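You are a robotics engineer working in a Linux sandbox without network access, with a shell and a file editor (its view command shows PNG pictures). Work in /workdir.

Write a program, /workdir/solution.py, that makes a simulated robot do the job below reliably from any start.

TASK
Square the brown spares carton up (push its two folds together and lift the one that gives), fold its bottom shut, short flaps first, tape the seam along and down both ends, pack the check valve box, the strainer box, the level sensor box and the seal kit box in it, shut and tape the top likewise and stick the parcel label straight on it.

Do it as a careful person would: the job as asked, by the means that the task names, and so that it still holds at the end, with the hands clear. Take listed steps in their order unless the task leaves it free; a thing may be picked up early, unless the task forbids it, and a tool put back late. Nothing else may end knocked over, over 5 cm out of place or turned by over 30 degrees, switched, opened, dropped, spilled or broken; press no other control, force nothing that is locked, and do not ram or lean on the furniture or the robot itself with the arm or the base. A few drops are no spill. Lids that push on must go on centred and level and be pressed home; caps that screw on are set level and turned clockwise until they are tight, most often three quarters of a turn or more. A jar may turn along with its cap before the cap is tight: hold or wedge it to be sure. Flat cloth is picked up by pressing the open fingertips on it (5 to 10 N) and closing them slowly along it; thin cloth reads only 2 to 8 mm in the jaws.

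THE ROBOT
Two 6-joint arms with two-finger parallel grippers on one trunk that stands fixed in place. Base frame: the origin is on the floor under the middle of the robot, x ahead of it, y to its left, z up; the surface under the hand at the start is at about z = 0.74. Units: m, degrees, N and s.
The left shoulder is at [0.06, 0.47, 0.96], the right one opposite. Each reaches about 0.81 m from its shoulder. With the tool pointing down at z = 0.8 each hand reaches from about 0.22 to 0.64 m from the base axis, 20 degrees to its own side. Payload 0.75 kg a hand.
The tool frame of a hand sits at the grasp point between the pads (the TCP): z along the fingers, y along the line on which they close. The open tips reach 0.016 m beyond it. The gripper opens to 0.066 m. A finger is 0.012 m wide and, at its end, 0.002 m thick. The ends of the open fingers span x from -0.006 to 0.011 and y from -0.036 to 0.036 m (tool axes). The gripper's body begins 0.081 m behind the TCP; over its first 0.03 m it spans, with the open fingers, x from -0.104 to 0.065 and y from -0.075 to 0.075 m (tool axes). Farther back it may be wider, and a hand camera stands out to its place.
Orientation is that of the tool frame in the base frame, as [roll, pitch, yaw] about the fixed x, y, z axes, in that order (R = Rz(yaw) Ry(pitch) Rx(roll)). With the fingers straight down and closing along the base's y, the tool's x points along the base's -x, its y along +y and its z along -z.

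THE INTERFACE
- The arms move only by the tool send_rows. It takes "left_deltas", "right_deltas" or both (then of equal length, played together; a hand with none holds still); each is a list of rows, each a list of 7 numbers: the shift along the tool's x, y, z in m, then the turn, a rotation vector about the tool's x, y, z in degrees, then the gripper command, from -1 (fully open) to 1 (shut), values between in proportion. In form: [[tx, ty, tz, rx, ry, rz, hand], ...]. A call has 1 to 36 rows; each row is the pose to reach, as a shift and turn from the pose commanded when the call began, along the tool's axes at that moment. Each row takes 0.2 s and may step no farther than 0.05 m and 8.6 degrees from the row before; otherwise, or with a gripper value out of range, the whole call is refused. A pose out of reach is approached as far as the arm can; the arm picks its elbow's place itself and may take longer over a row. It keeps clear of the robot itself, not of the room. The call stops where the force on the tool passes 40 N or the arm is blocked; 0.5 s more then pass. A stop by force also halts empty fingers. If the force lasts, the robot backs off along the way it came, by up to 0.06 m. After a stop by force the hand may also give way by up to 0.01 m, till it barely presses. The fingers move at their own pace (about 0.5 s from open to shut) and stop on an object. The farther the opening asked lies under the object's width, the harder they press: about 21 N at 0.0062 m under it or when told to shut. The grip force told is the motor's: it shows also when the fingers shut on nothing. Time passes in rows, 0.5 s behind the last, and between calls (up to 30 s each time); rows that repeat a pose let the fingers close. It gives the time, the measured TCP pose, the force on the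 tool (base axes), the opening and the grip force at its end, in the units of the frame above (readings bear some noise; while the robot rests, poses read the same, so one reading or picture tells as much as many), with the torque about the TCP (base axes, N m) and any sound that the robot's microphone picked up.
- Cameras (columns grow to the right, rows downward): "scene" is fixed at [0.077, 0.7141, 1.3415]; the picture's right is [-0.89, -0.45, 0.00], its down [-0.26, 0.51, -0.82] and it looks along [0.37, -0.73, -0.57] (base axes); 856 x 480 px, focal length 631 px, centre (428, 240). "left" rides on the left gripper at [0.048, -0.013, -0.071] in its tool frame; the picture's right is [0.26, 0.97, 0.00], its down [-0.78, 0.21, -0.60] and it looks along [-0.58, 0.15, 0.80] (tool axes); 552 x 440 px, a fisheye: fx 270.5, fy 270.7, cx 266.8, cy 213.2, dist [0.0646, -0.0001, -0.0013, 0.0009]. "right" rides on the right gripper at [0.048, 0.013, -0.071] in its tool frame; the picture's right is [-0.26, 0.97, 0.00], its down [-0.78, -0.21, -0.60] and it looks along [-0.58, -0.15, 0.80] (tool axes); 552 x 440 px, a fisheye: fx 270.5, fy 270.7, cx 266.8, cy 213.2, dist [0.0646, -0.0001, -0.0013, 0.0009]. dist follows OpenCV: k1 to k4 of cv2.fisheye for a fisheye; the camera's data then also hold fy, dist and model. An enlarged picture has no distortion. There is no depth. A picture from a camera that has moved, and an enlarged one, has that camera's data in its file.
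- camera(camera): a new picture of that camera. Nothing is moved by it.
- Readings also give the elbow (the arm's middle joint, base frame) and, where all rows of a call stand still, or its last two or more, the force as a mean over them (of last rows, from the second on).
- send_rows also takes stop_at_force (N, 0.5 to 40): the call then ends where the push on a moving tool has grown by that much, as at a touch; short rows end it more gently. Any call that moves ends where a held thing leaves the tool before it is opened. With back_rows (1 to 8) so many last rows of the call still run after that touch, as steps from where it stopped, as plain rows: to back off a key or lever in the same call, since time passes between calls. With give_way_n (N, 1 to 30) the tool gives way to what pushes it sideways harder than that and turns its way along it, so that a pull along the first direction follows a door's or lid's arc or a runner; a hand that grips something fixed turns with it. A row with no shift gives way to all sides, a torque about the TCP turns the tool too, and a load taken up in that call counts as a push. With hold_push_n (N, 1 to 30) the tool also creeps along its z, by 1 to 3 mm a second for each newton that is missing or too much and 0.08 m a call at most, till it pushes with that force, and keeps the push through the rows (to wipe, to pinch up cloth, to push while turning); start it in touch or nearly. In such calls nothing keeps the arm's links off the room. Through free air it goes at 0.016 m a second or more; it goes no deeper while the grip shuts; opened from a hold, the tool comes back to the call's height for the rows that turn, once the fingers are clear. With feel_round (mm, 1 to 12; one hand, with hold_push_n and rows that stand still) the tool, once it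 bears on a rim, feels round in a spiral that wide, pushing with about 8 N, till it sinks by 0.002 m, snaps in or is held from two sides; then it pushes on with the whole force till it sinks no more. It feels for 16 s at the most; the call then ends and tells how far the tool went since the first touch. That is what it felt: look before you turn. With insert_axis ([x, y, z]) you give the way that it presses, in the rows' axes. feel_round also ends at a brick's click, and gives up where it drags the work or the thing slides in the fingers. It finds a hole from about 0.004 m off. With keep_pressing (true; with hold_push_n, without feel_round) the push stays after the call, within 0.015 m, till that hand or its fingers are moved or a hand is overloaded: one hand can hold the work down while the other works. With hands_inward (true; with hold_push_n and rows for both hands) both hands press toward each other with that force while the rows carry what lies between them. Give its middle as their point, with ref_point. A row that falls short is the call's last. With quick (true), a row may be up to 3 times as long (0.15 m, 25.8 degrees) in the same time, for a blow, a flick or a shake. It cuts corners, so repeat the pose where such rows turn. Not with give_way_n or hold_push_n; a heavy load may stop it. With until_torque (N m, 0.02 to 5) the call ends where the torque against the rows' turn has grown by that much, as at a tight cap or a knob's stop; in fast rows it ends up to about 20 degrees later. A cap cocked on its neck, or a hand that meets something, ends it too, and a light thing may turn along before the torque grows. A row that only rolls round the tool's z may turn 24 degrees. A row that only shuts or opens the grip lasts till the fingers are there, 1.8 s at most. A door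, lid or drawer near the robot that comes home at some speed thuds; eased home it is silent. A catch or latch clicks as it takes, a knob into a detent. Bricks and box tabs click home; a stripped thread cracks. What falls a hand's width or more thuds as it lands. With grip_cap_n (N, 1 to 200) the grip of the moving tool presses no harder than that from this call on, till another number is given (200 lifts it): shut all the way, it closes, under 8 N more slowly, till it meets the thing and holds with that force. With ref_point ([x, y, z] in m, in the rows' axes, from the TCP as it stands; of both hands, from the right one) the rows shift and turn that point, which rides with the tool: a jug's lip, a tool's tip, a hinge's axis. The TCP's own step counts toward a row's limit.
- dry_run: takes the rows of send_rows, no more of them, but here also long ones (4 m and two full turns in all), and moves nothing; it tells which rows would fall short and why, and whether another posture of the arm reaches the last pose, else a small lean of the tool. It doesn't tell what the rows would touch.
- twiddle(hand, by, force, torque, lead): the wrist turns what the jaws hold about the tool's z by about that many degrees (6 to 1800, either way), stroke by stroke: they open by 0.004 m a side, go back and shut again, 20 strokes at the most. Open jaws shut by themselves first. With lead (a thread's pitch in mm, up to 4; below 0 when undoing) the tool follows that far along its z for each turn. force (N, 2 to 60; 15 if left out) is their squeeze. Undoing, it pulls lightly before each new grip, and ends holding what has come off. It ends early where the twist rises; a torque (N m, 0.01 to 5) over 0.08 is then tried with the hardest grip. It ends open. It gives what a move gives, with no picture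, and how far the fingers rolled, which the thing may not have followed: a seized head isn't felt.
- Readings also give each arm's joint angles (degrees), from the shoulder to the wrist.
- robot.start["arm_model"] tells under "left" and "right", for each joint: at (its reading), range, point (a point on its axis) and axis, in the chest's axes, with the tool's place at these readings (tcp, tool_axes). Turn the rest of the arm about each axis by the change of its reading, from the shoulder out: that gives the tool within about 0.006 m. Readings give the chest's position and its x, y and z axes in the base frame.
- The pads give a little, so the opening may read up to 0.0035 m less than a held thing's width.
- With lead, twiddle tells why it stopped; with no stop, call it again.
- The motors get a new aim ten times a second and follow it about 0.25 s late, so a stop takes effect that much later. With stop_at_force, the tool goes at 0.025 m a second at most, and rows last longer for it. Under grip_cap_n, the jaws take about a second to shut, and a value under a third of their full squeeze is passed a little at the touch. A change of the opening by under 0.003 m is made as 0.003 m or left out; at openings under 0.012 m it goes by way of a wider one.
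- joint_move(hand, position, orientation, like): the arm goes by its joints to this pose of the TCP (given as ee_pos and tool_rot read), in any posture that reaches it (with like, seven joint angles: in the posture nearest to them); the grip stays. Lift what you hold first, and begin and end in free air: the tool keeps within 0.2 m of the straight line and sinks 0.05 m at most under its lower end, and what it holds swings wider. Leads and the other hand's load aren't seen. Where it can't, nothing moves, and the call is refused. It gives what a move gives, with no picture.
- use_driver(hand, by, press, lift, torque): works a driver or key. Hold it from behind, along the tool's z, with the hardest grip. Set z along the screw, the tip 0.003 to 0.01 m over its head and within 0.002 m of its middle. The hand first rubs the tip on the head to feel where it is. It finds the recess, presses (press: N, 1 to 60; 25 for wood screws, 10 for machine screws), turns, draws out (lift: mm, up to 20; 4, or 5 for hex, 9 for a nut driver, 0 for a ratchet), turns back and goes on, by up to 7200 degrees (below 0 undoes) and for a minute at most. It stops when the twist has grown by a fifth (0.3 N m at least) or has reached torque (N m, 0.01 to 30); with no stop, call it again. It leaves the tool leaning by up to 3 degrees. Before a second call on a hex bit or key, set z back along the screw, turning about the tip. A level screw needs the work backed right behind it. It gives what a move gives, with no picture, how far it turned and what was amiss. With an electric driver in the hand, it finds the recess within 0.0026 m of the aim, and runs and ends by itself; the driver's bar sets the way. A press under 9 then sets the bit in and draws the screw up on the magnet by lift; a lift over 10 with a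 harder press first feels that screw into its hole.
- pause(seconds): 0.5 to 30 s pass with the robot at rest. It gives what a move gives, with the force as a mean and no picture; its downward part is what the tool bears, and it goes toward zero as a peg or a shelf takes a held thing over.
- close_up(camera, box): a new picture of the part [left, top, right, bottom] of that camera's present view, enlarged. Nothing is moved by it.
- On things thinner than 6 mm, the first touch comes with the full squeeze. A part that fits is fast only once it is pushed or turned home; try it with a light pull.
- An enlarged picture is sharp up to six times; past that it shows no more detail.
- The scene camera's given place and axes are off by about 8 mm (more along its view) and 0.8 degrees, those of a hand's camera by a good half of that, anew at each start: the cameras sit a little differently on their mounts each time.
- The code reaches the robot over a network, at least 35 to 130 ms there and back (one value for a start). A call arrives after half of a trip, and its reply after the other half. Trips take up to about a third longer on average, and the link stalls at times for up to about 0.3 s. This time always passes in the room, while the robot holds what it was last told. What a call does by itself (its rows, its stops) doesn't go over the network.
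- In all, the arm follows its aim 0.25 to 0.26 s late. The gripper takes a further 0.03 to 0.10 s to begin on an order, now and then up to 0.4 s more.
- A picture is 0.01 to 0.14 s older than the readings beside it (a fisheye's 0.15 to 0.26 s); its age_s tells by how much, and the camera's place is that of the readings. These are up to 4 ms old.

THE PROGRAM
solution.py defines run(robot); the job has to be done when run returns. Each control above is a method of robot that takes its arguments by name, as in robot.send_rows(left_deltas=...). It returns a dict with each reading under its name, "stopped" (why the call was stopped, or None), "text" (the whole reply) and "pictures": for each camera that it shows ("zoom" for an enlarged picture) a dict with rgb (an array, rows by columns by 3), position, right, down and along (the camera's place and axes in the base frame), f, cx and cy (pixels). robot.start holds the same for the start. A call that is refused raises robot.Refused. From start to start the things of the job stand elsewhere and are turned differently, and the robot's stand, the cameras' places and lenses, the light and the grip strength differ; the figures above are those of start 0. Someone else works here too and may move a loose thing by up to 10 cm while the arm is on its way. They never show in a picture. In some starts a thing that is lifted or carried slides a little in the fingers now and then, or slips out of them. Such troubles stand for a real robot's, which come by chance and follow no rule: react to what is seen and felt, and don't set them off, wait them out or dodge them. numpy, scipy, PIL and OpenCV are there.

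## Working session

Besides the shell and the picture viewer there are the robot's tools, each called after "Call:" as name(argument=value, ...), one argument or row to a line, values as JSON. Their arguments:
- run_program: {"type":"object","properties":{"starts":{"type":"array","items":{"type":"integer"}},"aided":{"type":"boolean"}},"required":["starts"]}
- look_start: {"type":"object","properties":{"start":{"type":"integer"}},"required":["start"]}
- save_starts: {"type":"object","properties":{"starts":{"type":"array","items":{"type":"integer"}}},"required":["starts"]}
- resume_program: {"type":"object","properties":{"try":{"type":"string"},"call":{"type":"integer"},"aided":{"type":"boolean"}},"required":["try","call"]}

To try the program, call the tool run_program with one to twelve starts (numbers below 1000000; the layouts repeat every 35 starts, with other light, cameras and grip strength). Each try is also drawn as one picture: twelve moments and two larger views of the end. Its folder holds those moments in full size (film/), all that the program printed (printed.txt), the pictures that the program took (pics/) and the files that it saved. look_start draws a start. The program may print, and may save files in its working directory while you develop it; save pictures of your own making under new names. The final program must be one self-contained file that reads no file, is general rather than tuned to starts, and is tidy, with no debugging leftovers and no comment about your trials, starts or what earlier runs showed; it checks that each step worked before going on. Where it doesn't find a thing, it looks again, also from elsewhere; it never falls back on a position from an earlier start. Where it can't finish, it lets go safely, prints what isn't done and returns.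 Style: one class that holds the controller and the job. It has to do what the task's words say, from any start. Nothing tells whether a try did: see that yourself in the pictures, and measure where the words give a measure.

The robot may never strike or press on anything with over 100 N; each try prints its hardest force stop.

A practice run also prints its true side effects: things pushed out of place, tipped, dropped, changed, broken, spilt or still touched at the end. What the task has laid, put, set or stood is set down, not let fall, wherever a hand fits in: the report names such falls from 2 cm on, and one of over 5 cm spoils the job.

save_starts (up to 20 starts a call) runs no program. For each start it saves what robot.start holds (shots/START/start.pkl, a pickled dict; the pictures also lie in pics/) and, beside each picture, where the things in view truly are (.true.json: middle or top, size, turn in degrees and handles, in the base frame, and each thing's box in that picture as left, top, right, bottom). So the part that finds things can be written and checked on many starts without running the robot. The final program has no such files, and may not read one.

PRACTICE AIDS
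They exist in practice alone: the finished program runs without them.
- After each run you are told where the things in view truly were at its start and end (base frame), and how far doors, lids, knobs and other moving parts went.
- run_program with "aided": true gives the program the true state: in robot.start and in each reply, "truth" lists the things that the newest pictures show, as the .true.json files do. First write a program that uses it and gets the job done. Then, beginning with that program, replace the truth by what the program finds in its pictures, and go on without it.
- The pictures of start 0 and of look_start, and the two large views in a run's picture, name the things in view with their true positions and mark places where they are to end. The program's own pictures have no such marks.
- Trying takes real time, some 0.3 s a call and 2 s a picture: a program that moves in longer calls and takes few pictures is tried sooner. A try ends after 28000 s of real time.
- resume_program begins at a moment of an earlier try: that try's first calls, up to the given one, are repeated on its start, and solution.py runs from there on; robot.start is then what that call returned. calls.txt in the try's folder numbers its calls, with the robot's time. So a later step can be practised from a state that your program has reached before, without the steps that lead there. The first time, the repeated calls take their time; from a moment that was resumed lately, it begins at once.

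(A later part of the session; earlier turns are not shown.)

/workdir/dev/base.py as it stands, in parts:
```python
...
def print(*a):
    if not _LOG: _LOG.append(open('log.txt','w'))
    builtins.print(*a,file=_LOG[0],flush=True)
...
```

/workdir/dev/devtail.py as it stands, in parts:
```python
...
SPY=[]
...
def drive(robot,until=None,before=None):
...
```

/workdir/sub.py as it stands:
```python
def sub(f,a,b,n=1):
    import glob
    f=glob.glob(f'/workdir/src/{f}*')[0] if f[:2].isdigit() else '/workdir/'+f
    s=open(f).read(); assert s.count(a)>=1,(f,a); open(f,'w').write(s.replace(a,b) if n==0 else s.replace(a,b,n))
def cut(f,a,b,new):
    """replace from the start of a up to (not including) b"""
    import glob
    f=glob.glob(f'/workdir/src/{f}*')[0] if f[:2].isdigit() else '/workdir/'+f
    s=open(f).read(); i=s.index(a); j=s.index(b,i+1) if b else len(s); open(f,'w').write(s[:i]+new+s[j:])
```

```bash
cd /workdir && cat > dev/z4.py <<'EOF'
SPY.append(lambda tag: tag[:4] in('tape',))
def run(robot): drive(robot,'tapeb')
EOF
./mk dev/z4.py 054_start4 longsb && export OMP_NUM_THREADS=1 && timeout 200 python3 dev/mock.py 4
```

```text
resume call 190
4 ok t=128
```

Call:
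resume_program(
  try="054_start4",
  call=190,
  aided=true,
)

```text
start 4: the program ran to its end; ended at 504 s after 65 calls; force stops 0; side effects: none; picture: runs/055_start4/film.png
truly, at the start (base frame, m): brown spares carton middle [0.505, -0.11, 0.742], turned -111.0 degrees; check valve box middle [0.342, -0.011, 0.757], turned 115.0 degrees; brown spares carton inside top [0.466, -0.095, 0.818], turned -111.0 degrees; strainer box middle [0.415, 0.184, 0.76], turned -48.0 degrees; level sensor box middle [0.335, 0.284, 0.755], turned 40.0 degrees; seal kit box middle [0.472, 0.302, 0.754], turned -90.0 degrees; parcel label middle [0.577, 0.225, 0.815], turned -81.0 degrees; brown spares carton back bottom flap middle [0.371, -0.219, 0.751], turned to 0.0 degrees (shut 90.0, open 0.0); brown spares carton front bottom flap middle [0.424, -0.079, 0.742], turned to 0.0 degrees (shut 90.0, open 0.0); brown spares carton back wall middle [0.452, -0.25, 0.751], turned to 178.0 degrees (shut 90.0, open 0.0); brown spares carton left bottom flap middle [0.44, -0.048, 0.748], turned to 0.0 degrees (shut 90.0, open 0.0); brown spares carton right bottom flap middle [0.362, -0.253, 0.744], turned to -0.0 degrees (shut 90.0, open 0.0); label feeder middle [0.602, 0.228, 0.777], turned -81.0 degrees; brown spares carton left wall middle [0.517, -0.077, 0.748], turned to 2.0 degrees (shut 90.0, open 0.0); brown spares carton right wall middle [0.439, -0.283, 0.744], turned to 2.0 degrees (shut 90.0, open 0.0); brown spares carton back top flap middle [0.532, -0.281, 0.751], turned to 0.0 degrees (shut 90.0, open 0.0)
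truly, at the end (base frame, m): brown spares carton middle [0.329, -0.236, 0.864], turned -55.0 degrees; check valve box middle [0.438, 0.205, 0.757], turned 155.0 degrees; brown spares carton inside top [0.391, -0.192, 0.906], turned -55.0 degrees; strainer box middle [0.515, 0.428, 0.76], turned 5.0 degrees; level sensor box middle [0.335, 0.284, 0.755], turned 40.0 degrees; seal kit box middle [0.472, 0.302, 0.754], turned -90.0 degrees; parcel label middle [0.577, 0.225, 0.815], turned -81.0 degrees; brown spares carton left bottom flap middle [0.349, -0.135, 0.908], turned to 90.0 degrees (shut 90.0, open 0.0); brown spares carton back bottom flap middle [0.426, -0.175, 0.912], turned to 90.3 degrees (shut 90.0, open 0.0); brown spares carton left wall middle [0.328, -0.103, 0.864], turned to 87.4 degrees (shut 90.0, open 0.0); brown spares carton back wall middle [0.458, -0.153, 0.864], turned to 92.6 degrees (shut 90.0, open 0.0); brown spares carton front bottom flap middle [0.36, -0.214, 0.912], turned to 90.2 degrees (shut 90.0, open 0.0); blue tape gun middle [0.465, -0.598, 0.769], turned 11.0 degrees; brown spares carton right bottom flap middle [0.437, -0.254, 0.908], turned to 90.0 degrees (shut 90.0, open 0.0); brown spares carton left top flap middle [0.328, -0.103, 0.782], turned to 0.0 degrees (shut 90.0, open 0.0); brown spares carton back top flap middle [0.457, -0.153, 0.778], turned to 2.0 degrees (shut 90.0, open 0.0)
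truly, parts that move: brown spares carton back bottom flap turns from 90 (shut) to 0 (open) degrees: 0 at the start, -1.5 to 90.3 on the way, 90.3 at the end; brown spares carton front bottom flap turns from 90 (shut) to 0 (open) degrees: 0 at the start, -1.5 to 90.3 on the way, 90.2 at the end; brown spares carton back wall turns from 90 (shut) to 0 (open) degrees: 178 at the start, 45 to 178 on the way, 92.6 at the end; brown spares carton left bottom flap turns from 90 (shut) to 0 (open) degrees: 0 at the start, 0 to 136.1 on the way, 90 at the end; brown spares carton right bottom flap turns from 90 (shut) to 0 (open) degrees: -0 at the start, -0 to 139.3 on the way, 90 at the end; brown spares carton left wall turns from 90 (shut) to 0 (open) degrees: 2 at the start, 2 to 135.1 on the way, 87.4 at the end; brown spares carton right wall turns from 90 (shut) to 0 (open) degrees: 2 at the start, 2 to 135.1 on the way, 87.4 at the end; brown spares carton back top flap turns from 90 (shut) to 0 (open) degrees: 0 at the start, 0 to 2.9 on the way, 2 at the end
```

```bash
cd /workdir && sed 's/le [^ ]* //; s/t90 w[0-9]* B.* T[^ ]*//' runs/055_start4/log.txt | cut -c1-150; python3 - <<'EOF'
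import json,glob
f=sorted(glob.glob('/workdir/runs/055_start4/pics/*'))[-3:]; print(f)
EOF
```

```text
 [192] carto ins 66 mv -4,3,-2 err -3,4,2,0 form [2, 90, 90, 90] w87 B90/90/90/90 T3/1/0/.
 [194] gun clo 52/52/31/48 mv 0,1,0 err -6,-2,0,0
 [205] held -42,-13,-7 [-1.5 -9.1  1. ] roller mv 19,-7,-23 err c -7,-8,2 h -11,-7,4
  <207> tape_sea41 re -4,-0,1 C 6,73,122 y-0  ROLL true -153,-6,141 thought -155,-1,137
  <211> tape_sea43 re 1,0,-3 C 6,73,122 y-0  ROLL true -127,-1,140 thought -128,0,136
 ~ 212 tape_sea45 1rip
  <213> tape_sea45 re -3,2,2 C 6,73,122 y-0  ROLL true -126,-0,137 thought -125,-0,138
 ~ 214 tape_sea46 1rip
  <215> tape_sea46 re 0,1,-2 C 6,73,122 y-0  ROLL true -127,1,163 thought -121,1,174
 ~ 216 tape_sea47 1rip
  <217> tape_sea47 re 7,-2,-4 C 6,73,122 y-0  ROLL true -113,-0,196 thought -108,1,199
 ~ 218 tape_sea48 1rip
  <219> tape_sea48 re 7,1,-6 C 6,73,122 y-0  ROLL true -86,1,186 thought -88,4,186
 ~ 220 tape_sea49 2rip
  <221> tape_sea49 re 6,3,-2 C 6,73,122 y-0  ROLL true -1,5,186 thought -3,4,186
  <223> tape_sea50 re 6,3,-2 C 6,73,122 y-0  ROLL true -1,5,185 thought -3,4,186
  <225> tape_sea51 re 6,3,-2 C 6,73,122 y-0  ROLL true -1,5,185 thought -3,4,186
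  <227> tape_sea52 re 6,4,-3 C 6,73,122 y-0  ROLL true -2,3,185 thought -4,5,186
 ~ 228 tape_sea53 5rip
 ~ 229 tape_sea53 1rip
  <230> tape_sea53 re 6,7,-12 C 6,71,122 y-0  ROLL true 125,12,173 thought 127,10,173
  <233> tape_sea54 re -0,2,-4 C 6,71,122 y-0  ROLL true 136,5,150 thought 138,3,149
 ~ 234 tape_sea56 1rip
  <235> tape_sea56 re -1,0,-3 C 5,71,122 y-0  ROLL true 126,2,144 thought 126,0,144
 ~ 236 tape_sea57 1rip
  <237> tape_sea57 re -1,2,-9 C -1,72,122 y1  ROLL true 125,3,133 thought 121,2,134
  <239> tape_sea58 re -1,2,-1 C -4,71,122 y2  ROLL true 125,1,119 thought 118,3,121
  <241> tape_sea59 re -7,-0,-6 C -7,70,122 y2  ROLL true 132,-1,126 thought 117,3,128
  <243> tape_sea60 re -1,5,-5 C -7,70,122 y2  ROLL true 182,1,128 thought 165,7,129
 ~ 244 tape_sea61 1snap
  <245> tape_sea61 re 3,0,-6 C -7,70,122 y2  ROLL true -57,5,272 thought -74,3,269
  <247> tape_sea62 re 3,-0,-5 C -7,70,122 y2  ROLL true -58,3,271 thought -74,2,270
== tapeb call 255 t 503 wall 402
['/workdir/runs/055_start4/pics/284_zoom.png', '/workdir/runs/055_start4/pics/286_zoom.json', '/workdir/runs/055_start4/pics/286_zoom.png']
```

```bash
cd /workdir && ls tmp/*.png | head -40; grep -l -i "leaflet" dev/*.py; grep -n -i "leaflet" dev/e*.py dev/x*.py | head
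```

```text
tmp/m.png
tmp/m2.png
dev/devtail.py
dev/lay.py
dev/mock.py
dev/plot_plan.py
dev/t2.py
dev/t4.py
```

```bash
cd /workdir && ls runs | head -8; ls runs/054_start4/pics | head -30; cat dev/e1.py | head -30
```

```text
003_start10
004_start10
005_start2
006_start2
007_start10
008_start14
008_start22
008_start30
000_left.json
000_left.png
000_right.json
000_right.png
000_scene.json
000_scene.png
003_left.json
003_left.png
005_left.json
005_left.png
009_right.json
009_right.png
011_right.json
011_right.png
015_left.json
015_left.png
018_left.json
018_left.png
020_left.json
020_left.png
024_left.json
024_left.png
027_left.json
027_left.png
030_left.json
030_left.png
036_right.json
036_right.png
038_right.json
038_right.png
def look_at(c,h,target,campos,up):
    # tool pose so that the camera sits at campos and looks at target
    s=SIDE[h]
    C=pose([.048,-.013*s,-.071],np.column_stack([unit([.26*s,.97,0]),unit([-.78,.21*s,-.6]),unit([-.58,.15*s,.8])]))
    C[:3,:3]=Rot.from_matrix(C[:3,:3]).as_matrix()
    z=unit(np.array(target)-campos); x=unit(np.cross(up,z)); 
    return pose(campos,np.column_stack([x,np.cross(z,x),z]))@inv(C)
def run(robot):
    c=Ctl(robot); t0=time.time()
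    c.move(left=c.cmd['left'],right=c.cmd['right'],hold=2); c.show('still')
    print(robot.dry_run(right_deltas=[[0,0,0,0,0,0,-1],[0,0,.1,0,0,0,-1],[-1,0,0,0,0,0,-1]])['text'])
    G=V(.52,-.55,.77)
    for i,(p,R) in enumerate([((.52,-.55,.95),down(0)@ry(25)),((.42,-.55,.86),down(0)@ry(-10)),((.55,-.36,.85),down(-90)@ry(-15)),((.58,-.7,.85),down(90)@ry(-15)),((.66,-.52,.86),down(180)@ry(5))]):
        T=pose(p,R); print(i,ik('right',T))
        if i>1:
            c.move(right=shifted(c.cmd['right'],(0,0,.1)))
            try: r=c.jmove('right',shifted(T,(0,0,.1)))
            except robot.Refused as e: print(e); continue
            if i==2: print(r['text'])
        c.move(right=T,hold=2); c.show(i,['right']); print(c.q('right'))
        p=c.pic('right',f'h{i}'); print(c.last['text'][:200] if i==0 else '', [t['name'] for t in c.truth if 'carton' not in t['name']])
        uv=project(p,G+V(.03,0,0)); print(uv)
        try: c.zoom('right',[max(0,uv[0]-150),max(0,uv[1]-120),min(551,uv[0]+150),min(439,uv[1]+120)],f'hz{i}')
        except robot.Refused as e: print(e)
        print('wall',time.time()-t0)
    c.zoom('scene',[500,340,620,440],'gz')
```

```bash
cd /workdir && python3 - <<'EOF'
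import cv2,glob,numpy as np
F=sorted(glob.glob('runs/054_start4/pics/*_right.png'))[1:9]
ims=[cv2.resize(cv2.imread(f),(276,220)) for f in F]
cv2.imwrite('tmp/m.png',np.vstack([np.hstack(ims[:4]),np.hstack(ims[4:8])])); print(F)
EOF
```

```text
['runs/054_start4/pics/009_right.png', 'runs/054_start4/pics/011_right.png', 'runs/054_start4/pics/036_right.png', 'runs/054_start4/pics/038_right.png', 'runs/054_start4/pics/041_right.png', 'runs/054_start4/pics/044_right.png', 'runs/054_start4/pics/047_right.png', 'runs/054_start4/pics/050_right.png']
```

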